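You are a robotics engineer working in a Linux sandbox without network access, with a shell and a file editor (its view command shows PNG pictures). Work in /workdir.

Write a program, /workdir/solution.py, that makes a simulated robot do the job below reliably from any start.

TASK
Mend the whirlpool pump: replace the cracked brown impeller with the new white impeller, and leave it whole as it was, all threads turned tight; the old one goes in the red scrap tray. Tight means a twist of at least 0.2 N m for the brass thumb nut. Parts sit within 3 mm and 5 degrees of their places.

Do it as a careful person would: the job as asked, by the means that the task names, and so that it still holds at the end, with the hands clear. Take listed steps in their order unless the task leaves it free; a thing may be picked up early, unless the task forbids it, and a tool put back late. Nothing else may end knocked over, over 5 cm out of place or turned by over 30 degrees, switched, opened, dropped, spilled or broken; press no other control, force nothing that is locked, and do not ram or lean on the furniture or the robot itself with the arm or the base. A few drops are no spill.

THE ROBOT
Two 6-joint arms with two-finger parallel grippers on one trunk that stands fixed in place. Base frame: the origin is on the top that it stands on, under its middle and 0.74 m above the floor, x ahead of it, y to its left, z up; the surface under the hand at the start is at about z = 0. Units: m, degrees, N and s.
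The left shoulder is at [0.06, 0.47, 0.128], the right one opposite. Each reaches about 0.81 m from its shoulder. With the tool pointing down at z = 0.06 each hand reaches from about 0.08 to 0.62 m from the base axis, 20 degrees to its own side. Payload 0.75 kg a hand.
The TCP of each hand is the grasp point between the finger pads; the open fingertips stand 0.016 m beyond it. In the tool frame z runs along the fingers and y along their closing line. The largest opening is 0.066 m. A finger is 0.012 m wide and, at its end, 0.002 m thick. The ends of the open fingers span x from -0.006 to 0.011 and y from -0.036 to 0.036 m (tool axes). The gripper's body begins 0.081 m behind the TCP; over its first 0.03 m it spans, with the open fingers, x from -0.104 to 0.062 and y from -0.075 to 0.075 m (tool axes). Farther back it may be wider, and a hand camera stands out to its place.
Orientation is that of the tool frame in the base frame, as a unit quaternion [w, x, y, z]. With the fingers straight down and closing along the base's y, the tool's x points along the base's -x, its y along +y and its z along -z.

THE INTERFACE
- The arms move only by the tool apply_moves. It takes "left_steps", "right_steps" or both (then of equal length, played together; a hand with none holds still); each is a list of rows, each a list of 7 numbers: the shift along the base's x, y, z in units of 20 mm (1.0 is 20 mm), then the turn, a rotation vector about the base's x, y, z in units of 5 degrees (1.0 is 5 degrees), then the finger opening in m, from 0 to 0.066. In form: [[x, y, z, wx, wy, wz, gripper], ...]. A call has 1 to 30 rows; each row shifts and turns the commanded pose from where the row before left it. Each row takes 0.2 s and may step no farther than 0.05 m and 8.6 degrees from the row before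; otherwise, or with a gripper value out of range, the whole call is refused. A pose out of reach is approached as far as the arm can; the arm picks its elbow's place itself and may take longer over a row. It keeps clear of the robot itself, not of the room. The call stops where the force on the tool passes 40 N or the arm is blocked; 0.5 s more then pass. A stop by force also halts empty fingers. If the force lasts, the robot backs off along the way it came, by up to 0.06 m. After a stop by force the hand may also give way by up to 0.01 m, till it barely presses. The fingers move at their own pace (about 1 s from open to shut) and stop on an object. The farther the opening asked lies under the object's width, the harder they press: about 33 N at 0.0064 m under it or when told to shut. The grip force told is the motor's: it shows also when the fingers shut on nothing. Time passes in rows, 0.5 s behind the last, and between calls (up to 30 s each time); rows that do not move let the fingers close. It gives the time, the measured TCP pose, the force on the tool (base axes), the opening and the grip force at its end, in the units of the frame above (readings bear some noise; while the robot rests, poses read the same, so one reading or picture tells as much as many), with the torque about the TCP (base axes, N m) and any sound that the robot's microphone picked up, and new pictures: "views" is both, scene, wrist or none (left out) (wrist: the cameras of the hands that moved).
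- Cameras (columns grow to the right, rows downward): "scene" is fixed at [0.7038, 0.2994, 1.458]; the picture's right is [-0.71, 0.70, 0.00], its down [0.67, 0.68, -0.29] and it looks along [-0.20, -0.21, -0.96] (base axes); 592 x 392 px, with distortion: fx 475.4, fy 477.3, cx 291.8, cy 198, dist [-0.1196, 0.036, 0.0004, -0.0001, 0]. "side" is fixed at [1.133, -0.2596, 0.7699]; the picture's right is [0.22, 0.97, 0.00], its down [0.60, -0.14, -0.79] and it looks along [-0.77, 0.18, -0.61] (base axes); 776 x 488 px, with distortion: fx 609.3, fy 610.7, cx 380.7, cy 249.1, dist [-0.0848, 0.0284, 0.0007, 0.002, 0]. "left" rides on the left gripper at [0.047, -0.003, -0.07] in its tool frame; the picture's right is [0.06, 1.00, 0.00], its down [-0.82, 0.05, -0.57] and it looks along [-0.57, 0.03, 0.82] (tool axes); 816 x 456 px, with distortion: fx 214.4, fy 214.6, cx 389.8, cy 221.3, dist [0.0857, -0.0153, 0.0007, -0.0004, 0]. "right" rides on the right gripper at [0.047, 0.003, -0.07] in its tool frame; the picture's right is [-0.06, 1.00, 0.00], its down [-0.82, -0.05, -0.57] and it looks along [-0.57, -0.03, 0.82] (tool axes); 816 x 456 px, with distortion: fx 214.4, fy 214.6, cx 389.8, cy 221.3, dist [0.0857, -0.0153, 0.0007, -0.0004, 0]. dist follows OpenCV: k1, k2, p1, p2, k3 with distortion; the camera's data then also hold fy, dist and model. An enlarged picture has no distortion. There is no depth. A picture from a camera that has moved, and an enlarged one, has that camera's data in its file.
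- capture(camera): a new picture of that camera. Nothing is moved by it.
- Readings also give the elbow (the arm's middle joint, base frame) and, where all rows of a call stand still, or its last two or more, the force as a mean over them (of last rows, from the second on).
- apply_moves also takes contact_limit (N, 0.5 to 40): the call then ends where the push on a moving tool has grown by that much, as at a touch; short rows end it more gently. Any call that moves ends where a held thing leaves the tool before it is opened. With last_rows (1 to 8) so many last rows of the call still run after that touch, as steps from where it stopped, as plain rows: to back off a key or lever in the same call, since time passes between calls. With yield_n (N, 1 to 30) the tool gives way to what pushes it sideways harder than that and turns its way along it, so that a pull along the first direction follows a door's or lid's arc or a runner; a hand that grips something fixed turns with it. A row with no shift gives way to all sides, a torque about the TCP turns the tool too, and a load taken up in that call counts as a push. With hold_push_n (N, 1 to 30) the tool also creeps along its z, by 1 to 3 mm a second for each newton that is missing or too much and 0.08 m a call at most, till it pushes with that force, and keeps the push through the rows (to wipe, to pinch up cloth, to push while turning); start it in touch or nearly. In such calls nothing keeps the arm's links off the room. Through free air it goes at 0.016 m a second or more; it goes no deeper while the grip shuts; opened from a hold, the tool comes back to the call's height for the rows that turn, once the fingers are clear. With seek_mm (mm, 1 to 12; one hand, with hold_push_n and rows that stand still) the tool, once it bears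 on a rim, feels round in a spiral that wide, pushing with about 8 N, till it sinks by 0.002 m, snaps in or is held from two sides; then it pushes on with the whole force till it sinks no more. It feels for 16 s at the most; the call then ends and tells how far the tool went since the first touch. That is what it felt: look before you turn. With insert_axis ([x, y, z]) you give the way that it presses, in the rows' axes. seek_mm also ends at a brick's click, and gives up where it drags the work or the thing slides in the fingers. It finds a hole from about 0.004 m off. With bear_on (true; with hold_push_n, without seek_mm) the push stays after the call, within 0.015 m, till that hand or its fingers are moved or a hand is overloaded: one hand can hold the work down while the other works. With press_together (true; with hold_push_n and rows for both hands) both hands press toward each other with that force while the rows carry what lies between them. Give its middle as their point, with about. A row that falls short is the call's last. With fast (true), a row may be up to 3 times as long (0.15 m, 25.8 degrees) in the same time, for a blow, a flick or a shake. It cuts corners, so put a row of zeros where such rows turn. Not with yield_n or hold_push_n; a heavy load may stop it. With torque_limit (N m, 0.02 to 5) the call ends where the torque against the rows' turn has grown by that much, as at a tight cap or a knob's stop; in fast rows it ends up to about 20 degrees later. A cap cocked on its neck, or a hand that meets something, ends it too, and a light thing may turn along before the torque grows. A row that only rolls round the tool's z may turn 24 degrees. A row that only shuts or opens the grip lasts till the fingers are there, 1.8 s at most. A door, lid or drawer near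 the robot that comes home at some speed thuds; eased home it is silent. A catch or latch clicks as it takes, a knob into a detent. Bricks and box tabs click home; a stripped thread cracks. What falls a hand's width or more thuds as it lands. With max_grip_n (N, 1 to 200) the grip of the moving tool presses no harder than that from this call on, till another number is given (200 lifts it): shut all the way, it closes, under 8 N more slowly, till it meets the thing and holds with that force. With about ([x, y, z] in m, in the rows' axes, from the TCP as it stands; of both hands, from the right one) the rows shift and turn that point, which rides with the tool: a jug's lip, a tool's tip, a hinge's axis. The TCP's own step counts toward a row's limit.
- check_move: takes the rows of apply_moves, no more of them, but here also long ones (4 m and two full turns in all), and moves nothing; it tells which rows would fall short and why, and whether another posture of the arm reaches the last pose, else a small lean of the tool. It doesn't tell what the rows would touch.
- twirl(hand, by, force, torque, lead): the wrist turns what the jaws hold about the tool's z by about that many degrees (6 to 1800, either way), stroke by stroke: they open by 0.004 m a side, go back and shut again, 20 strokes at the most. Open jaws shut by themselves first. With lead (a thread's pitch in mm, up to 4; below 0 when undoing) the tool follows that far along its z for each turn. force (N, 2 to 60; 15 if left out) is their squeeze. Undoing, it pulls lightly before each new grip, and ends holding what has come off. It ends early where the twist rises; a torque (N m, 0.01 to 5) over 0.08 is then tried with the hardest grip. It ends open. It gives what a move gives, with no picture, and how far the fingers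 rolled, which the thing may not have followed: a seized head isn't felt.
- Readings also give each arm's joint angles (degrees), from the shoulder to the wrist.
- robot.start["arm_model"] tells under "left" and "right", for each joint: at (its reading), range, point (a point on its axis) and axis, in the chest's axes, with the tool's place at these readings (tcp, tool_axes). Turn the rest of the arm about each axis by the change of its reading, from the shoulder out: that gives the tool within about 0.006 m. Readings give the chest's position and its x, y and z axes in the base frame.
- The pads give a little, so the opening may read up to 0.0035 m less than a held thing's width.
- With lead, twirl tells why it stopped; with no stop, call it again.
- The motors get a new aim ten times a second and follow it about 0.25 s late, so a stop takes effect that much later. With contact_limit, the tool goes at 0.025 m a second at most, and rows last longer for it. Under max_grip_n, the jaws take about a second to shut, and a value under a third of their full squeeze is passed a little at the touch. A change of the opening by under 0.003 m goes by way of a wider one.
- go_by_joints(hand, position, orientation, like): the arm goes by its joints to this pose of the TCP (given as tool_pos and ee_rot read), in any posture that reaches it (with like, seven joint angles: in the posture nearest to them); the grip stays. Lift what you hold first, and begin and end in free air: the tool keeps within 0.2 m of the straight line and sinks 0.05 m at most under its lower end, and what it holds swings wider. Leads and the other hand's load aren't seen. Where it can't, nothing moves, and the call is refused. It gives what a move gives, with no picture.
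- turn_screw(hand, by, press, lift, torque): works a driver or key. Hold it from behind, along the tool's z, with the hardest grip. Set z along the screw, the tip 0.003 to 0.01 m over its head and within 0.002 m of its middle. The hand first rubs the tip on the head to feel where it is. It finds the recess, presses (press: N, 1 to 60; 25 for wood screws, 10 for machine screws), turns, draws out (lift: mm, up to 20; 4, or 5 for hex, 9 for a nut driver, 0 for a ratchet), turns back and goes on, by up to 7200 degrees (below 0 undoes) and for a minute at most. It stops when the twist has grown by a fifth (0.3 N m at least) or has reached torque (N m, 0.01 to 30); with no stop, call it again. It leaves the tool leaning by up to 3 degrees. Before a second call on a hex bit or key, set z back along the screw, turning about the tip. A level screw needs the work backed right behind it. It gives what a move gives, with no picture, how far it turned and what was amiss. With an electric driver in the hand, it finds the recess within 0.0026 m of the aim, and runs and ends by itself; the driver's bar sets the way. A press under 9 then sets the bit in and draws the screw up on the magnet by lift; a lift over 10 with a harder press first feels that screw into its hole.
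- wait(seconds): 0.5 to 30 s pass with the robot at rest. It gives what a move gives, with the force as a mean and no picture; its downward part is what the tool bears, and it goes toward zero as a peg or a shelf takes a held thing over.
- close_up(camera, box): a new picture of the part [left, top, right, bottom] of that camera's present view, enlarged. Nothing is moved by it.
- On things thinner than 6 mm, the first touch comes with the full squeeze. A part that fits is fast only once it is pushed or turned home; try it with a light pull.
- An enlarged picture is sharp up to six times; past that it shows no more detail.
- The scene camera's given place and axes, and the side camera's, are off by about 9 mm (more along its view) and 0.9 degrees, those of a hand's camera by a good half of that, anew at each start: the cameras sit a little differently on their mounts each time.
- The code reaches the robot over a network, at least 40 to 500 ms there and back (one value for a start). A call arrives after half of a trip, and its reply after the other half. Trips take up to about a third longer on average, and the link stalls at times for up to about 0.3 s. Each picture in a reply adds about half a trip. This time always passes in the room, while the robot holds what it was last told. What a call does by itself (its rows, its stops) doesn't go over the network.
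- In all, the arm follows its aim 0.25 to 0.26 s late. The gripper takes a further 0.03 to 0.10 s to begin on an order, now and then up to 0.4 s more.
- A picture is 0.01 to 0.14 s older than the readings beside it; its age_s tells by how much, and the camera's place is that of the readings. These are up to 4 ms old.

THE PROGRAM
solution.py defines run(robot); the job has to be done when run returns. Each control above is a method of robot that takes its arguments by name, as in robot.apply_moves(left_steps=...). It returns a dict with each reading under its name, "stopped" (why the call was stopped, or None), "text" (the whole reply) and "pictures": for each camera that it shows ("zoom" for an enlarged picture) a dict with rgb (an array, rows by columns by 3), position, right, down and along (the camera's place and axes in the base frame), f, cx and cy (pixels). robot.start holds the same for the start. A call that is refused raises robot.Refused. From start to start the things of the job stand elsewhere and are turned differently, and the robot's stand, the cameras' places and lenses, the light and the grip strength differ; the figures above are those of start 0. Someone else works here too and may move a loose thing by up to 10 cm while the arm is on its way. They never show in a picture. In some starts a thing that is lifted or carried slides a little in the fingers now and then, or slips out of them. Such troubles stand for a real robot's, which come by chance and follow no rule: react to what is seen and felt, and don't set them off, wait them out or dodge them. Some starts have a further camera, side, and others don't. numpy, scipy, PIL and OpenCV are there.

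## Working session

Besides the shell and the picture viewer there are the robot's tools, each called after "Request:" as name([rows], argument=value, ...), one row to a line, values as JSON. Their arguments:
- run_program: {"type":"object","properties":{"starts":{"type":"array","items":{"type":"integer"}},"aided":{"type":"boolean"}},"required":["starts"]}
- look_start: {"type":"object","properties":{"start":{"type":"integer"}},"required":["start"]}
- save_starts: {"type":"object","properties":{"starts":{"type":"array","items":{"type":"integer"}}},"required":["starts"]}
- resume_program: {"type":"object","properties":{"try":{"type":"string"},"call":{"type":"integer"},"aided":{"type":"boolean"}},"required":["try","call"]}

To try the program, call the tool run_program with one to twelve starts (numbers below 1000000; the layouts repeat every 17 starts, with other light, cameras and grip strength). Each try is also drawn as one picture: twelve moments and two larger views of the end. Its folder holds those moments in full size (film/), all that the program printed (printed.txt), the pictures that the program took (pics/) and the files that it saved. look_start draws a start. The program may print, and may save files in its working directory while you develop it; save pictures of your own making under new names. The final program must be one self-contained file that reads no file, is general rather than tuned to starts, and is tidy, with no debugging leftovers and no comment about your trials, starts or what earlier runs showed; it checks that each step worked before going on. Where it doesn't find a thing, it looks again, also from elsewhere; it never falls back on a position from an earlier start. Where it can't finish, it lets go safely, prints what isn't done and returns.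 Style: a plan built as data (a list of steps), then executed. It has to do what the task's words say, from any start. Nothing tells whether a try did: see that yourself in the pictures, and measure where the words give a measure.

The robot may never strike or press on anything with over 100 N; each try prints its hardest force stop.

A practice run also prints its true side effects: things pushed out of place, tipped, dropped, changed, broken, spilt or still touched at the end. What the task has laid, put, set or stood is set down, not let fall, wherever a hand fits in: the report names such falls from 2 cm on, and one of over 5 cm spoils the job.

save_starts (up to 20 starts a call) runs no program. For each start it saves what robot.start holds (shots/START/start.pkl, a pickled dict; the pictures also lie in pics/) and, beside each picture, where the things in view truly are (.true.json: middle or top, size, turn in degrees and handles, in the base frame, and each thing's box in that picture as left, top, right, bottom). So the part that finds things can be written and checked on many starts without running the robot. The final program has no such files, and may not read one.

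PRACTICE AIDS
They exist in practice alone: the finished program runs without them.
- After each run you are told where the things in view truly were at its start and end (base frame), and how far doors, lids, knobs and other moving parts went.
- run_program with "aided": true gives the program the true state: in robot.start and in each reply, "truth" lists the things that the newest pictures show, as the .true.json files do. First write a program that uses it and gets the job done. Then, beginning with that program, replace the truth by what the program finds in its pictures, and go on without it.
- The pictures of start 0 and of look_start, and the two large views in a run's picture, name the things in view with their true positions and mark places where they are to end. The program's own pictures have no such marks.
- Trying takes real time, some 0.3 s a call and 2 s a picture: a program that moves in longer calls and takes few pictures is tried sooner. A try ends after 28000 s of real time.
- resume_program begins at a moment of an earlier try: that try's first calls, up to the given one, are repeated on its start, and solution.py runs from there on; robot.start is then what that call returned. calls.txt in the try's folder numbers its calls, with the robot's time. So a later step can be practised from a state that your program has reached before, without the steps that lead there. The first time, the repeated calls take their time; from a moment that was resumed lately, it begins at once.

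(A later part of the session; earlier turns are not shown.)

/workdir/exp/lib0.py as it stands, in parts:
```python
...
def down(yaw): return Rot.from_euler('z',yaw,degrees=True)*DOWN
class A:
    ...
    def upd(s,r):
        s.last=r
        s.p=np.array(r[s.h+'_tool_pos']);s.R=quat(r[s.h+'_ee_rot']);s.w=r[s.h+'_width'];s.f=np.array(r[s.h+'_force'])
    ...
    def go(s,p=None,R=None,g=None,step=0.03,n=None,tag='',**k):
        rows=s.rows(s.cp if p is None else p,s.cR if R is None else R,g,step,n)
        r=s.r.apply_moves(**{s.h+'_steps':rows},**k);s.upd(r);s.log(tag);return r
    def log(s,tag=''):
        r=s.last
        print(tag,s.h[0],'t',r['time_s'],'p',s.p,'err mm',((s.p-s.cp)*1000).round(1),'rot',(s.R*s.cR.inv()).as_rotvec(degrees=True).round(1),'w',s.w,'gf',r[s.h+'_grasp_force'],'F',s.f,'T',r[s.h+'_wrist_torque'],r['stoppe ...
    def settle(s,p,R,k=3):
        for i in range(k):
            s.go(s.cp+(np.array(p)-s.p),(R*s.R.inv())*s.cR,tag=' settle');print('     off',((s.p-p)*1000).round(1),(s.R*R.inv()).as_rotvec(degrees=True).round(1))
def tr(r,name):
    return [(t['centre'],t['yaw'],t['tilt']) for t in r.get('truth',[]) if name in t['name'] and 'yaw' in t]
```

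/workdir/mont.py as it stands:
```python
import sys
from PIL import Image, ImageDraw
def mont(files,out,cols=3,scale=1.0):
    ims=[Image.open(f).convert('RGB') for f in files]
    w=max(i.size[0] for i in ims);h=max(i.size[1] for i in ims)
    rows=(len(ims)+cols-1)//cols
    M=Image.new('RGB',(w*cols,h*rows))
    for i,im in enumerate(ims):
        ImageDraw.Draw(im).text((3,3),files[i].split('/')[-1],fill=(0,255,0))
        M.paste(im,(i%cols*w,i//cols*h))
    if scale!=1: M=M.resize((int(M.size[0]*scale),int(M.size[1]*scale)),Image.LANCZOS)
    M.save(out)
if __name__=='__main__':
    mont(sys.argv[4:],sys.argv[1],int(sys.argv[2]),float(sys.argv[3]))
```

```bash
cd /workdir; d=$(ls -d runs/* | tail -1); head -c 5000 $d/printed.txt; ls $d/pics | grep png
```

```text
park r t 2.3 p [ 0.1517 -0.2477  0.3347] err mm [1.7 2.3 4.7] rot [ 0.3 -0.1 -0. ] w 0.0661 gf 0.0 F [3.6 8.1 7.2] T [0.22, -0.08, 0.02] None
hover l t 3.9 p [0.2839 0.1134 0.2255] err mm [-2.1  0.4  5.5] rot [-0.3 -0.2 -0.3] w 0.0461 gf 0.2 F [ 0.  -2.6  5.5] T [0.21, -0.03, 0.02] None
 l t 6.5 p [0.2847 0.1139 0.1834] err mm [-1.3  0.9  3.4] rot [-0.3 -0.3  0.1] w 0.0461 gf 0.1 F [ 2.9 -4.3  5.8] T [0.12, 0.24, 0.0] None
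 settle l t 7.7 p [0.2848 0.1134 0.1788] err mm [-2.5  1.3  2.2] rot [-0.2 -0.3  0.2] w 0.0461 gf 0.1 F [-4.3  5.9 -1. ] T [-0.22, -0.18, 0.0] None
     off [-1.2  0.4 -1.2] [0.1 0.  0.1]
grip l t 10.7 p [0.2856 0.1157 0.1784] err mm [-1.7  3.6  1.8] rot [0.1 0.1 0.3] w 0.0258 gf 33.3 F [-5.2  9.1  0.3] T [-0.33, -0.03, 0.02] None
time_s: 10.7
left_tool_pos: [0.2856, 0.1157, 0.1784]
left_ee_rot: [-0.004, -0.002, 1.0, 0.004]
left_force: [-5.2, 9.1, 0.3]
left_mean force: [-4.41, 6.98, 0.38]
left_wrist_torque: [-0.33, -0.03, 0.02]
left_width: 0.0258
left_grasp_force: 33.3
left_joint angles: [57.5, 12.6, 0.0, 83.0, 0.2, 85.0, 57.6]
left_elbow: [0.1258, 0.3659, 0.4063]
right_tool_pos: [0.1507, -0.2487, 0.3341]
right_ee_rot: [-0.003, -0.002, 1.0, -0.004]
right_force: [2.0, 4.1, 2.7]
right_mean force: [2.41, 4.63, 2.99]
right_wrist_torque: [0.23, 0.0, 0.03]
right_width: 0.0661
right_grasp_force: 0.1
right_joint angles: [67.7, -18.9, 0.0, 88.8, 0.2, 110.7, 67.4]
right_elbow: [0.0443, -0.5096, 0.4309]
left joints allow a turn about the tool's z of: [230.0, -110.0]
chest position: [-0.0, -0.0, 0.1279]
chest axes: [[1.0, 0.0, 0.0], [0.0, 1.0, 0.0], [0.0, 0.0, 1.0]]
twirl l t 76.9 p [0.2872 0.116  0.1795] err mm [-0.1  3.9  2.9] rot [  0.7   0.2 112.7] w 0.0654 gf 0.0 F [-0.9  0.5  0.1] T [-0.17, 0.01, 0.02] None
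['fingers rolled: -181.0', 'strokes: 4'] ['stopped', 'text', 'time_s', 'chest position', 'chest axes', 'fingers rolled', 'strokes', 'truth', 'pictures']
[([0.227, -0.004, 0.16], 119.0, 0), ([0.354, -0.017, 0.16], 119.0, 0), ([0.283, 0.111, 0.16], -66.0, 0)]
twirl l t 176.0 p [0.2871 0.1172 0.178 ] err mm [-0.2  5.1  1.4] rot [ 0.9  0.6 89.5] w 0.0662 gf 0.1 F [-0.3 -0.3 -1.3] T [-0.2, 0.0, 0.0] None
['fingers rolled: -354.0', 'strokes: 5'] ['stopped', 'text', 'time_s', 'chest position', 'chest axes', 'fingers rolled', 'strokes', 'truth', 'pictures']
[([0.227, -0.004, 0.16], 119.0, 0), ([0.354, -0.018, 0.16], 119.0, 0), ([0.283, 0.111, 0.161], -73.0, 0)]
twirl l t 211.4 p [0.2874 0.1179 0.2134] err mm [ 0.1  5.8 36.8] rot [  2.    0.2 112. ] w 0.0662 gf 0.0 F [-3.2  5.9 -6.8] T [-0.25, -0.06, -0.03] the force on the tool changed by as much as was asked; the commanded pose is now the measured one
['stopped: the force on the tool changed by as much as was asked; the commanded pose is now the measured one', 'fingers rolled: 0.0', 'strokes: 0'] ['stopped', 'text', 'time_s', 'chest position', 'chest axes', 'fingers rolled', 'strokes', 'truth', 'pictures']
[([0.227, -0.004, 0.16], 119.0, 0), ([0.354, -0.018, 0.16], 119.0, 0), ([0.283, 0.111, 0.161], -73.0, 0)]
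twirl l t 216.1 p [0.2874 0.1175 0.2147] err mm [ 0.1  5.4 38.1] rot [  2.    0.4 112. ] w 0.0 gf 25.9 F [-3.3  4.  -3.7] T [0.01, -0.14, 0.01] the jaws are shut, and hold nothing
['fingers rolled: 0.0', 'strokes: 0', 'stopped: the jaws are shut, and hold nothing'] ['stopped', 'text', 'time_s', 'chest position', 'chest axes', 'fingers rolled', 'strokes', 'truth', 'pictures']
[([0.227, -0.004, 0.16], 119.0, 0), ([0.354, -0.018, 0.16], 119.0, 0), ([0.283, 0.111, 0.161], -73.0, 0)]
twirl l t 219.9 p [0.2876 0.1173 0.2152] err mm [ 0.3  5.2 38.6] rot [  1.9   0.4 112. ] w 0.0 gf 26.3 F [-1.   0.  -1.1] T [0.06, -0.05, 0.0] the jaws are shut, and hold nothing
['fingers rolled: 0.0', 'strokes: 0', 'stopped: the jaws are shut, and hold nothing'] ['stopped', 'text', 'time_s', 'chest position', 'chest axes', 'fingers rolled', 'strokes', 'truth', 'pictures']
[([0.227, -0.004, 0.16], 119.0, 0), ([0.354, -0.018, 0.16], 119.0, 0), ([0.283, 0.111, 0.161], -73.0, 0)]
twirl l t 224.0 p [0.2878 0.1173 0.2156] err mm [ 0.5  5.2 39. ] rot [  1.7   0.4 111.9] w 0.0 gf 25.7 F [ 0.  -1.  -0.9] T [0.1, -0.04, 0.02] the jaws are shut, and hold nothing
['fingers rolled: 0.0', 'strokes: 0', 'stopped: the jaws are shut, and hold nothing'] ['stopped', 'text', 'time_s', 'chest position', 'chest axes', 'fingers rolled', 'strokes', 'truth', 'pictures']
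[([0.227, -0.004, 0.16], 119.0, 0), ([0.354, -0.018, 0.16], 119.0, 0), ([0.283, 0.111, 0.161], -73.0, 0)]
000_left.png
000_right.png
000_scene.png
000_side.png
006_zoom.png
007_zoom.png
009_zoom.png
012_zoom.png
013_zoom.png
016_zoom.png
017_zoom.png
020_zoom.png
021_zoom.png
023_zoom.png
024_zoom.png
026_zoom.png
027_zoom.png
030_zoom.png
031_zoom.png
```

```bash
cd /workdir; d=$(ls -d runs/* | tail -1)/pics; python3 mont.py pics/a.png 3 0.7 $d/006_zoom.png $d/007_zoom.png $d/009_zoom.png $d/012_zoom.png $d/013_zoom.png $d/016_zoom.png $d/017_zoom.png $d/020_zoom.png $d/021_zoom.png; cat $d/../calls.txt | head -20
```

```text
1 2.3 s apply_moves
2 3.9 s apply_moves
3 6.5 s apply_moves
4 7.7 s apply_moves
5 8.2 s close_up
6 8.9 s close_up
7 10.7 s apply_moves
8 11.2 s close_up
9 76.9 s twirl
10 77.3 s close_up
11 78.1 s close_up
12 176.0 s twirl
13 176.5 s close_up
14 177.2 s close_up
15 211.4 s twirl
16 211.9 s close_up
17 212.5 s close_up
18 216.1 s twirl
19 216.6 s close_up
20 217.3 s close_up
```

View /workdir/pics/a.png

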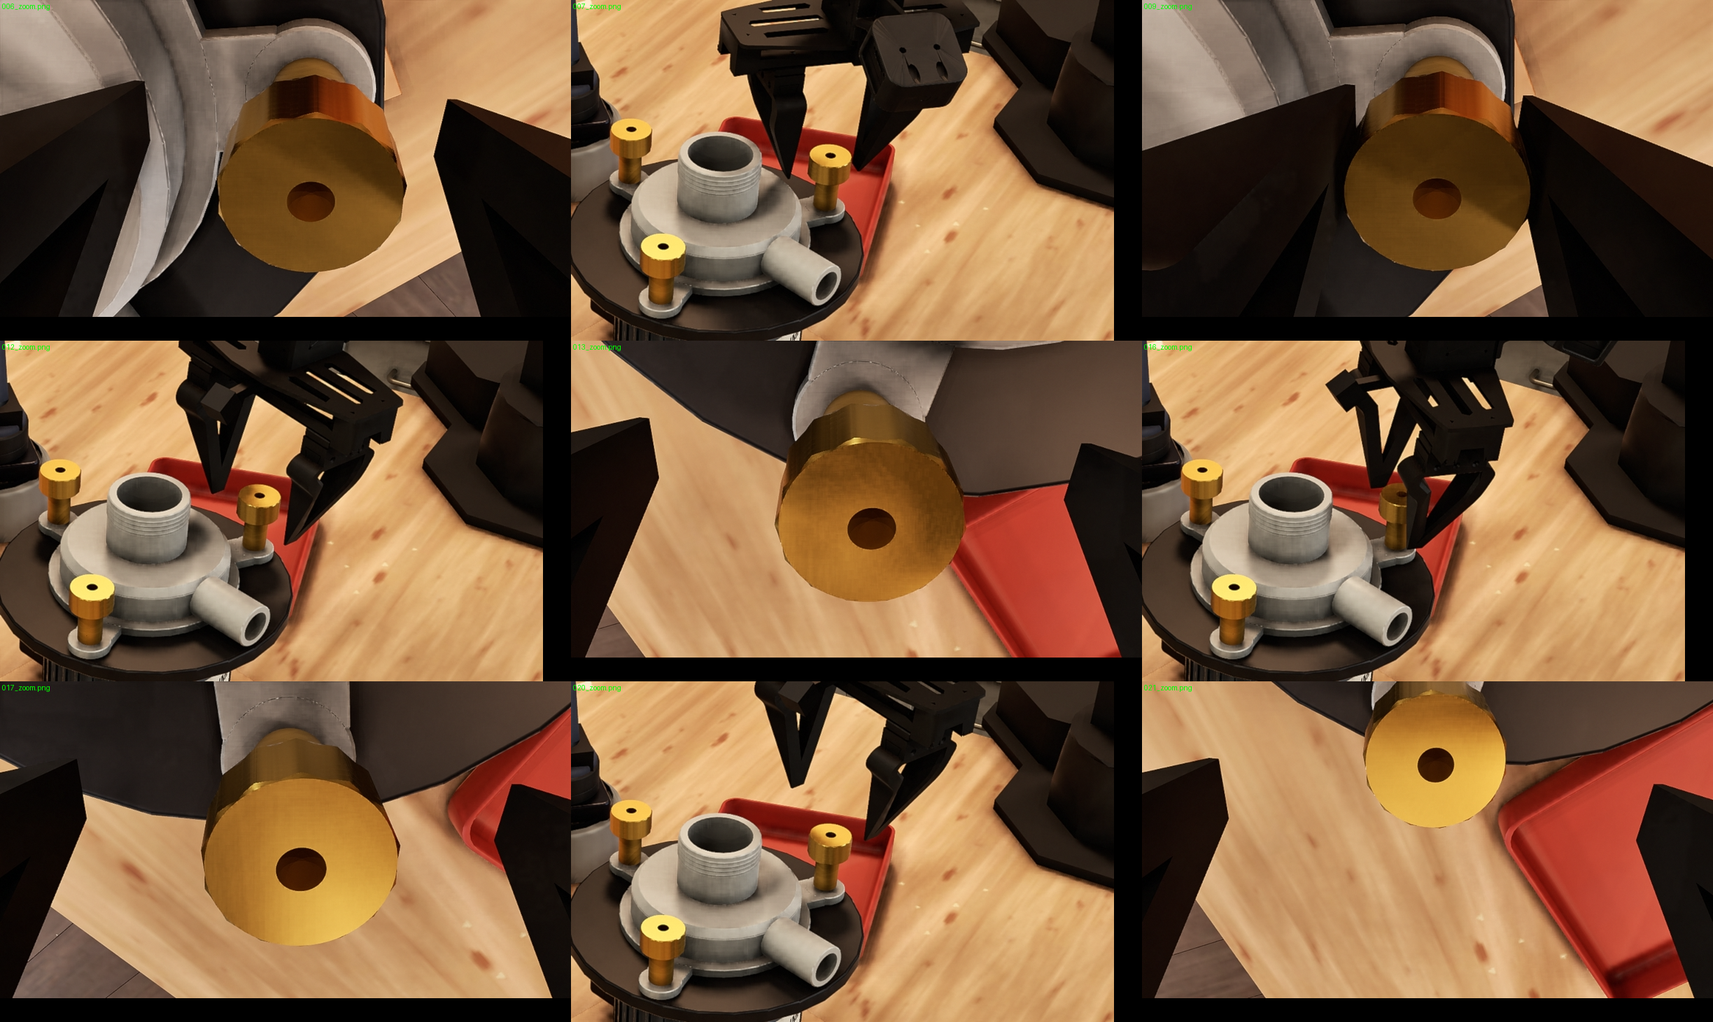

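```bash
cd /workdir; cat >> exp/lib0.py <<'E'
def roll(s,deg,g=None,dz=0.0,per=22,tag='roll',**k):
    if g is not None: s.g=g
    n=int(np.ceil(abs(deg)/per))
    ax=-s.cR.as_matrix()[:,2]
    w=ax*deg/n
    rows=[[0,0,dz/n/0.02,*map(float,w/5),s.g]]*n
    s.cR=Rot.from_rotvec(ax*deg,degrees=True)*s.cR;s.cp=s.cp+[0,0,dz]
    r=s.r.apply_moves(**{s.h+'_steps':rows},**k);s.upd(r);s.log(tag)
    if r['stopped'] and 'measured' in r['stopped']: s.cp=s.p.copy();s.cR=s.R
    return r
A.roll=roll
def extra(r): return [l for l in r['text'].split('\n') if not l.startswith(('left_','right_','chest','time','left joints','right joints'))]
E
cat exp/lib0.py > solution.py; cat >> solution.py <<'E'
def run(robot):
    L=A(robot,'left');R=A(robot,'right')
    R.go([0.15,-0.25,0.33],tag='park')
    p=np.array([0.2865,0.1165,0.22]);Q=down(-90)
    r=L.go(p,Q,g=0.046,tag='hover')
    p=np.array([0.2865,0.1165,0.179])
    L.go(p,step=0.01,contact_limit=15);L.settle(p,Q,1)
    robot.close_up(camera='left',box=[300,140,480,260])
    robot.capture(camera='side')
    for k in range(16):
        r=L.go(g=0.0,tag='grip')
        r=L.roll(180,dz=0.0005);print(extra(r),[t for t in tr(r,'nut') if t[0][1]>0.08])
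        if k%4==3: robot.close_up(camera='side',box=[420,140,540,260])
        L.go(g=0.036,tag='open')
        r=L.roll(-180);print(extra(r),[t for t in tr(r,'nut') if t[0][1]>0.08])
        if k%4==3: robot.close_up(camera='left',box=[300,140,480,260])
E
```

```text
(no output)
```

Request:
run_program(starts=[0], aided=true)

```text
start 0: the program ran to its end; ended at 161 s after 78 calls; force stops 0; side effects: none; picture: runs/005_start0/film.png
truly, at the start (base frame, m): pump motor middle [0.295, 0.034, 0.081], turned 119.0 degrees; pump cover middle [0.295, 0.034, 0.167], turned 119.0 degrees; new white impeller middle [0.561, -0.096, 0.016], turned -178.0 degrees; brass thumb nut middle [0.227, -0.004, 0.16], turned 119.0 degrees; brass thumb nut middle [0.354, -0.017, 0.16], turned 119.0 degrees; brass thumb nut middle [0.283, 0.111, 0.16], turned 119.0 degrees; cracked brown impeller middle [0.295, 0.034, 0.155], turned 119.0 degrees; red scrap tray middle [0.098, 0.16, 0.015], turned 150.0 degrees; pump leaflet middle [0.378, -0.398, 0.133], turned 140.0 degrees; green spares tray middle [0.516, -0.248, 0.007], turned 135.0 degrees
truly, at the end (base frame, m): pump motor middle [0.295, 0.036, 0.081], turned 120.0 degrees; pump cover middle [0.296, 0.036, 0.167], turned 120.0 degrees; new white impeller middle [0.561, -0.096, 0.016], turned -178.0 degrees; brass thumb nut middle [0.227, -0.003, 0.16], turned 120.0 degrees; brass thumb nut middle [0.355, -0.015, 0.16], turned 120.0 degrees; brass thumb nut middle [0.282, 0.112, 0.166], turned 126.0 degrees; cracked brown impeller middle [0.295, 0.036, 0.155], turned 120.0 degrees; scrap top [0.098, 0.16, 0.004], turned 150.0 degrees; red scrap tray middle [0.098, 0.16, 0.015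], turned 150.0 degrees; pump leaflet middle [0.378, -0.398, 0.133], turned 140.0 degrees
[0.2855 0.1175 0.1846] err mm [-3.2  1.6  4. ] rot [ 1.3 -0.3 -0.6] w 0.0251 gf 33.1 F [-5.4  8.5 -0.8] T [-0.32, -0.03, 0.02] None
[] [([0.282, 0.113, 0.168], -55.0, 2)]
open l t 129.9 p [0.2853 0.1173 0.1846] err mm [-3.4  1.4  4. ] rot [ 1.4 -0.2 -0.1] w 0.0359 gf 0.1 F [ 1.  -0.9  0.9] T [0.18, -0.08, 0.01] None
roll l t 132.8 p [0.2854 0.1188 0.183 ] err mm [-3.3  2.9  2.4] rot [ 0.4  1.5 -0.2] w 0.0359 gf 0.2 F [-5.8  7.5 -5.4] T [-0.15, -0.18, -0.04] None
[] [([0.282, 0.113, 0.166], -55.0, 0)]
grip l t 134.1 p [0.2859 0.1189 0.1853] err mm [-2.8  3.   4.7] rot [ 0.6  1.5 -0.2] w 0.025 gf 32.0 F [-6.7 11.7  0.2] T [-0.29, -0.02, -0.01] None
roll l t 136.9 p [0.2853 0.1174 0.1859] err mm [-3.4  1.5  4.8] rot [ 1.2 -0.4 -0.5] w 0.025 gf 33.2 F [-5.2  8.5  0.1] T [-0.36, -0.02, -0.04] None
[] [([0.282, 0.113, 0.167], 125.0, 3)]
open l t 138.7 p [0.2853 0.1173 0.186 ] err mm [-3.4  1.4  4.9] rot [ 1.1 -0.3 -0.5] w 0.036 gf 0.2 F [-1.6  2.3 -1.2] T [-0.18, 0.02, -0.05] None
roll l t 141.5 p [0.2848 0.1182 0.1852] err mm [-3.9  2.3  4.1] rot [0.3 1.5 0.2] w 0.036 gf 0.1 F [-6.5  9.9 -4.2] T [-0.15, -0.22, 0.0] None
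[] [([0.282, 0.113, 0.166], 125.0, 0)]
grip l t 142.8 p [0.2853 0.1184 0.1857] err mm [-3.4  2.5  4.6] rot [0.5 1.5 0.2] w 0.025 gf 33.2 F [-6.8 10.2  1. ] T [-0.25, -0.03, 0.03] None
roll l t 145.6 p [0.2854 0.1176 0.1863] err mm [-3.3  1.7  4.7] rot [ 1.3 -0.3 -0.5] w 0.025 gf 33.0 F [-5.9  9.5  0. ] T [-0.29, -0.05, 0.03] None
[] [([0.282, 0.113, 0.166], -55.0, 2)]
open l t 147.4 p [0.2854 0.1176 0.1863] err mm [-3.3  1.7  4.7] rot [ 1.3 -0.3 -0.2] w 0.036 gf 0.1 F [-1.   2.1 -1.1] T [-0.19, 0.03, -0.05] None
roll l t 150.1 p [0.2855 0.1186 0.1852] err mm [-3.2  2.7  3.6] rot [0.3 1.5 0.1] w 0.036 gf 0.0 F [-4.2  7.8 -5.2] T [-0.16, -0.24, 0.0] None
[] [([0.282, 0.113, 0.166], -54.0, 0)]
grip l t 151.5 p [0.2858 0.1188 0.1857] err mm [-2.9  2.9  4.1] rot [0.4 1.7 0. ] w 0.025 gf 32.8 F [-6.5 10.  -0.6] T [-0.17, -0.22, -0.01] None
roll l t 154.2 p [0.2853 0.1175 0.1878] err mm [-3.4  1.6  5.7] rot [ 1.3 -0.3 -0.5] w 0.025 gf 33.6 F [-6.5  9.1 -6.2] T [-0.31, -0.07, 0.01] None
[] [([0.281, 0.114, 0.168], 125.0, 2)]
open l t 156.9 p [0.2853 0.1173 0.1878] err mm [-3.4  1.4  5.7] rot [ 1.3 -0.2 -0.3] w 0.0359 gf 0.2 F [ 0.3 -0.8  1.2] T [0.13, -0.06, 0.02] None
roll l t 159.8 p [0.2852 0.1184 0.1868] err mm [-3.5  2.5  4.7] rot [ 0.4  1.5 -0.2] w 0.0359 gf 0.1 F [-4.4  7.2 -4.5] T [0.04, -0.13, -0.01] None
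[] [([0.282, 0.112, 0.166], 126.0, 0)]
```

```bash
cd /workdir; d=$(ls -d runs/* | tail -1); head -28 $d/printed.txt | cut -c1-170; grep '^\[' $d/printed.txt
```

```text
park r t 2.3 p [ 0.1517 -0.2477  0.3347] err mm [1.7 2.3 4.7] rot [ 0.3 -0.1 -0. ] w 0.0661 gf 0.0 F [3.6 8.1 7.2] T [0.22, -0.08, 0.02] None
hover l t 5.9 p [0.2835 0.117  0.2253] err mm [-3.   0.5  5.3] rot [-0.1  1.1  0.2] w 0.0461 gf 0.2 F [ 0.1 -2.5  5.9] T [0.14, 0.19, 0.0] None
 l t 8.6 p [0.2843 0.1171 0.1839] err mm [-2.2  0.6  4.9] rot [-0.1  1.1  0.2] w 0.0461 gf 0.1 F [ 1.  -1.9  5.2] T [0.18, 0.18, 0.06] None
 settle l t 9.9 p [0.2871 0.1168 0.1791] err mm [-1.6  0.9  5. ] rot [-0.2  1.4 -0. ] w 0.0461 gf 0.2 F [ 0.8 -2.7  5.1] T [0.16, 0.26, 0.01] None
     off [0.6 0.3 0.1] [-0.2  0.3 -0.2]
grip l t 12.9 p [0.287  0.1173 0.1771] err mm [-1.7  1.4  3. ] rot [-0.1  1.4  0. ] w 0.0257 gf 33.3 F [-1.1  2.4  3.4] T [-0.13, 0.04, -0.03] None
roll l t 15.7 p [0.2864 0.1147 0.1776] err mm [-2.3 -1.2  3. ] rot [ 0.3 -1.  -1.1] w 0.0256 gf 33.2 F [-0.9  3.  -1.8] T [-0.28, -0.18, -0.05] None
[] [([0.283, 0.111, 0.161], -59.0, 0)]
open l t 17.0 p [0.2865 0.1168 0.1775] err mm [-2.2  0.9  2.9] rot [ 0.8 -0.6 -0.2] w 0.0364 gf 0.1 F [-1.3  2.3  0.3] T [-0.22, -0.17, -0.08] None
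roll l t 19.8 p [0.2849 0.1185 0.1744] err mm [-3.8  2.6 -0.2] rot [0.3 1.5 0.2] w 0.0364 gf 0.1 F [-4.   4.4 -2.1] T [0.12, -0.07, -0.03] None
[] [([0.283, 0.111, 0.161], -59.0, 0)]
grip l t 21.2 p [0.2868 0.1194 0.1743] err mm [-1.9  3.5 -0.3] rot [0.3 1.5 0.2] w 0.0249 gf 33.1 F [-5.1  8.1 -0.2] T [-0.17, -0.22, 0.0] None
roll l t 23.9 p [0.2862 0.1129 0.175 ] err mm [-2.5 -3.  -0.1] rot [ 0.2 -0.7 -0.8] w 0.0249 gf 32.9 F [-0.9  1.6 -2.5] T [-0.4, 0.01, -0.04] None
[] [([0.282, 0.112, 0.161], 124.0, 0)]
open l t 25.3 p [0.2862 0.1171 0.1752] err mm [-2.5  1.2  0.1] rot [ 1.2 -0.4 -0.3] w 0.0362 gf 0.1 F [-1.2  2.  -1.6] T [-0.28, -0.06, -0.01] None
roll l t 28.0 p [0.2852 0.1183 0.1742] err mm [-3.5  2.4 -0.9] rot [0.6 1.5 0.2] w 0.0362 gf 0.2 F [-5.9  8.3 -4.6] T [-0.11, -0.23, -0.02] None
[] [([0.282, 0.112, 0.161], 125.0, 0)]
grip l t 29.6 p [0.2863 0.1189 0.1745] err mm [-2.4  3.  -0.6] rot [0.4 1.7 0.2] w 0.0252 gf 33.2 F [-6.4  8.8 -0.4] T [-0.22, -0.32, 0.01] None
roll l t 32.4 p [0.2861 0.1142 0.175 ] err mm [-2.6 -1.7 -0.6] rot [ 0.8 -0.6 -1. ] w 0.0252 gf 33.1 F [-2.2  3.7 -2.9] T [-0.31, -0.26, -0.05] None
[] [([0.282, 0.112, 0.162], -54.0, 0)]
open l t 34.7 p [0.2858 0.1141 0.1749] err mm [-2.9 -1.8 -0.7] rot [ 0.8 -0.5 -1. ] w 0.0358 gf 0.1 F [ 1.4 -2.4  1.6] T [0.14, -0.11, 0.0] None
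roll l t 37.5 p [0.2859 0.1185 0.1735] err mm [-2.8  2.6 -2.1] rot [0.6 1.5 0.2] w 0.0358 gf 0.0 F [-4.   4.7 -4. ] T [-0.08, -0.14, -0.04] None
[] [([0.282, 0.112, 0.162], -54.0, 0)]
grip l t 39.0 p [0.2863 0.1187 0.1737] err mm [-2.4  2.8 -1.9] rot [0.6 1.5 0. ] w 0.0251 gf 33.5 F [-2.2  3.   0.4] T [0.02, -0.13, -0.01] None
roll l t 41.9 p [0.2862 0.1149 0.1743] err mm [-2.5 -1.  -1.8] rot [ 0.9 -0.4 -0.8] w 0.0251 gf 33.0 F [-3.6  4.3 -5. ] T [-0.36, 0.0, -0.03] None
[] [([0.282, 0.112, 0.162], 126.0, 0)]
open l t 44.3 p [0.2865 0.1151 0.1743] err mm [-2.2 -0.8 -1.8] rot [ 1.1 -0.6 -0.5] w 0.0359 gf 0.1 F [ 0.7  0.3 -0.2] T [-0.2, 0.04, 0.01] None
roll l t 47.2 p [0.285  0.1184 0.1729] err mm [-3.7  2.5 -3.2] rot [0.9 1.5 0.2] w 0.0359 gf 0.0 F [-3.   6.  -5.7] T [-0.14, -0.21, -0.04] None
[] [([0.283, 0.111, 0.161], -59.0, 0)]
[] [([0.283, 0.111, 0.161], -59.0, 0)]
[] [([0.282, 0.112, 0.161], 124.0, 0)]
[] [([0.282, 0.112, 0.161], 125.0, 0)]
[] [([0.282, 0.112, 0.162], -54.0, 0)]
[] [([0.282, 0.112, 0.162], -54.0, 0)]
[] [([0.282, 0.112, 0.162], 126.0, 0)]
[] [([0.282, 0.112, 0.162], 126.0, 0)]
[] [([0.282, 0.112, 0.163], -54.0, 0)]
[] [([0.282, 0.112, 0.163], -54.0, 0)]
[] [([0.282, 0.112, 0.163], 126.0, 0)]
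[] [([0.282, 0.112, 0.163], 126.0, 0)]
[] [([0.282, 0.113, 0.164], -54.0, 0)]
[] [([0.282, 0.113, 0.164], -54.0, 0)]
[] [([0.282, 0.113, 0.164], 125.0, 0)]
[] [([0.282, 0.113, 0.164], 126.0, 0)]
[] [([0.282, 0.113, 0.165], -55.0, 0)]
[] [([0.282, 0.113, 0.165], -54.0, 0)]
[] [([0.282, 0.113, 0.165], 125.0, 0)]
[] [([0.282, 0.113, 0.165], 125.0, 0)]
[] [([0.282, 0.113, 0.166], -55.0, 0)]
[] [([0.282, 0.113, 0.166], -55.0, 0)]
[] [([0.282, 0.113, 0.167], 125.0, 0)]
[] [([0.282, 0.113, 0.166], 125.0, 0)]
[] [([0.282, 0.113, 0.168], -55.0, 2)]
[] [([0.282, 0.113, 0.166], -55.0, 0)]
[] [([0.282, 0.113, 0.167], 125.0, 3)]
[] [([0.282, 0.113, 0.166], 125.0, 0)]
[] [([0.282, 0.113, 0.166], -55.0, 2)]
[] [([0.282, 0.113, 0.166], -54.0, 0)]
[] [([0.281, 0.114, 0.168], 125.0, 2)]
[] [([0.282, 0.112, 0.166], 126.0, 0)]
```

```bash
cd /workdir; cat >> exp/lib0.py <<'E'
def big(s,p,R,g=None,tag=''):
    rows=s.rows(p,R,g)
    for i in range(0,len(rows),30):
        r=s.r.apply_moves(**{s.h+'_steps':rows[i:i+30]});s.upd(r)
    s.log(tag);return r
A.big=big
def zoom_at(robot,cam,pic,P,rad):
    d=np.array(P)-pic['position'];z=d@pic['along']
    x,y=d@pic['right']/z,d@pic['down']/z;r2=x*x+y*y;k=1+pic['dist'][0]*r2+pic['dist'][1]*r2*r2
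    u=pic['cx']+pic['f']*x*k;v=pic['cy']+pic['f']*y*k;h=pic['f']*rad/z
    H,W=pic['rgb'].shape[:2]
    box=[int(max(0,u-h)),int(max(0,v-h)),int(min(W,u+h)),int(min(H,v+h))]
    return robot.close_up(camera=cam,box=box)
REC=[]
def rec(tag,r,arm=None):
    REC.append(dict(tag=tag,pics=r['pictures'],truth=r.get('truth'),read={k:v for k,v in arm.last.items() if k not in('pictures','text')} if arm else None,cmd=(arm.cp.copy(),arm.cR.as_quat()) if arm else None))
def dump(): pickle.dump(REC,open('rec.pkl','wb'))
E
cat exp/lib0.py > solution.py; cat >> solution.py <<'E'
def run(robot):
    L=A(robot,'left');R=A(robot,'right')
    R.go([0.15,-0.27,0.33],tag='park');L.go([0.15,0.27,0.33],tag='park')
    C=[0.295,0.034,0.16]
    for cam in('side','scene'):
        pic=robot.start['pictures'][cam]
        rec(cam,zoom_at(robot,cam,pic,C,0.11))
        rec(cam,zoom_at(robot,cam,pic,C,0.05))
        rec(cam+'imp',zoom_at(robot,cam,pic,[0.561,-0.096,0.016],0.05))
    for p,yaw in (([0.33,0.05,0.30],0),([0.33,0.05,0.25],0),([0.283,0.111,0.23],90),([0.283,0.111,0.23],45),([0.283,0.111,0.23],-45),([0.283,0.111,0.23],-90),([0.283,0.111,0.23],-135),([0.283,0.111,0.23],-180),([0.28,0.06,0.26],-90),([0.24,0.03,0.26],-160)):
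        L.big(p,down(yaw),tag='view')
        r=robot.capture(camera='left');rec('full',r,L)
        rec('zoom',zoom_at(robot,'left',r['pictures']['left'],C,0.09),L)
    dump()
E
```

```text
(no output)
```

Request:
run_program(starts=[0], aided=true)

```text
start 0: the program ran to its end; ended at 50 s after 38 calls; force stops 0; side effects: none; picture: runs/006_start0/film.png
truly, at the start (base frame, m): pump motor middle [0.295, 0.034, 0.081], turned 119.0 degrees; pump cover middle [0.295, 0.034, 0.167], turned 119.0 degrees; new white impeller middle [0.561, -0.096, 0.016], turned -178.0 degrees; brass thumb nut middle [0.227, -0.004, 0.16], turned 119.0 degrees; brass thumb nut middle [0.354, -0.017, 0.16], turned 119.0 degrees; brass thumb nut middle [0.283, 0.111, 0.16], turned 119.0 degrees; cracked brown impeller middle [0.295, 0.034, 0.155], turned 119.0 degrees; red scrap tray middle [0.098, 0.16, 0.015], turned 150.0 degrees; pump leaflet middle [0.378, -0.398, 0.133], turned 140.0 degrees; green spares tray middle [0.516, -0.248, 0.007], turned 135.0 degrees
truly, at the end (base frame, m): pump motor middle [0.295, 0.034, 0.081], turned 119.0 degrees; pump cover middle [0.295, 0.034, 0.167], turned 119.0 degrees; new white impeller middle [0.561, -0.096, 0.016], turned -178.0 degrees; brass thumb nut middle [0.227, -0.004, 0.16], turned 119.0 degrees; brass thumb nut middle [0.354, -0.017, 0.16], turned 119.0 degrees; brass thumb nut middle [0.283, 0.111, 0.16], turned 119.0 degrees; cracked brown impeller middle [0.295, 0.034, 0.155], turned 119.0 degrees; scrap top [0.098, 0.16, 0.004], turned 150.0 degrees; red scrap tray middle [0.098, 0.16, 0.015], turned 150.0 degrees; pump leaflet middle [0.378, -0.398, 0.133], turned 140.0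 degrees
park r t 2.4 p [ 0.1521 -0.2687  0.3358] err mm [2.1 1.3 5.8] rot [ 0.5 -0.1 -0. ] w 0.0661 gf 0.0 F [3.1 6.4 7. ] T [0.21, -0.1, 0.02] None
park l t 4.6 p [0.152  0.2683 0.3341] err mm [ 2.  -1.7  4.1] rot [-0.6 -0.2  0.1] w 0.066 gf 0.0 F [ 2.8 -6.9  7.1] T [-0.19, -0.21, 0.02] None
view l t 11.5 p [0.3144 0.0671 0.3049] err mm [-15.6  17.1   4.9] rot [-0.5 -0.5 -0.2] w 0.066 gf 0.0 F [-4.8  7.4 -4.3] T [-0.11, -0.22, 0.09] None
view l t 14.2 p [0.3157 0.0657 0.2393] err mm [-14.3  15.7 -10.7] rot [ 1.3  0.7 -0.2] w 0.066 gf 0.0 F [ 12.7 -20.    7. ] T [0.18, 0.01, 0.05] None
view l t 19.1 p [0.2691 0.1287 0.2278] err mm [-13.9  17.7  -2.2] rot [ 2.1 -0.  -0.3] w 0.066 gf 0.0 F [ 10.1 -13.    4.9] T [0.17, 0.16, -0.01] None
view l t 22.9 p [0.2685 0.1282 0.2284] err mm [-14.5  17.2  -1.6] rot [ 1.3 -0.3  0.2] w 0.066 gf 0.0 F [  6.8 -11.4   4.6] T [0.15, 0.04, 0.03] None
view l t 27.7 p [0.268  0.1279 0.2282] err mm [-15.   16.9  -1.8] rot [0.2 0.8 0.1] w 0.066 gf 0.1 F [  7.1 -10.6   2.7] T [-0.09, -0.18, 0.02] None
view l t 31.4 p [0.2658 0.1309 0.2289] err mm [-17.2  19.9  -1.1] rot [0.8 1.6 0.2] w 0.066 gf 0.0 F [-4.   5.7 -6.8] T [-0.08, -0.1, 0.0] None
view l t 35.0 p [0.2666 0.1318 0.2324] err mm [-16.4  20.8   2.4] rot [1.  1.4 0.2] w 0.066 gf 0.0 F [-6.6 10.1 -5.7] T [-0.26, -0.02, 0.02] None
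view l t 38.8 p [0.2678 0.1321 0.2324] err mm [-15.2  21.1   2.4] rot [1.8 1.  0.3] w 0.066 gf 0.0 F [-5.7  8.5 -3.8] T [-0.01, -0.01, 0.02] None
view l t 43.8 p [0.2655 0.081  0.2621] err mm [-14.5  21.    2.1] rot [ 0.2  1.2 -0.2] w 0.066 gf 0.0 F [-8.4 14.6 -9.2] T [-0.17, -0.21, 0.04] None
view l t 48.4 p [0.2258 0.0504 0.262 ] err mm [-14.2  20.4   2. ] rot [1.5 1.2 0.4] w 0.066 gf 0.0 F [-5.9 16.2 -9.1] T [-0.27, -0.02, -0.01] None
```

```bash
cd /workdir; d=$(ls -d runs/* | tail -1); ls $d; python3 -c "
import pickle
from PIL import Image
R=pickle.load(open('$d/rec.pkl','rb'))
a=[Image.fromarray(list(R[i]['pics'].values())[0]['rgb']) for i in (0,1,3,9)]
M=Image.new('RGB',(1632,976))
for i,x in enumerate(a): M.paste(x,(i%2*816,i//2*488))
M.save('pics/a.png')
"
```

```text
calls.txt
film
film.png
pics
printed.txt
rec.pkl
solution.py
```

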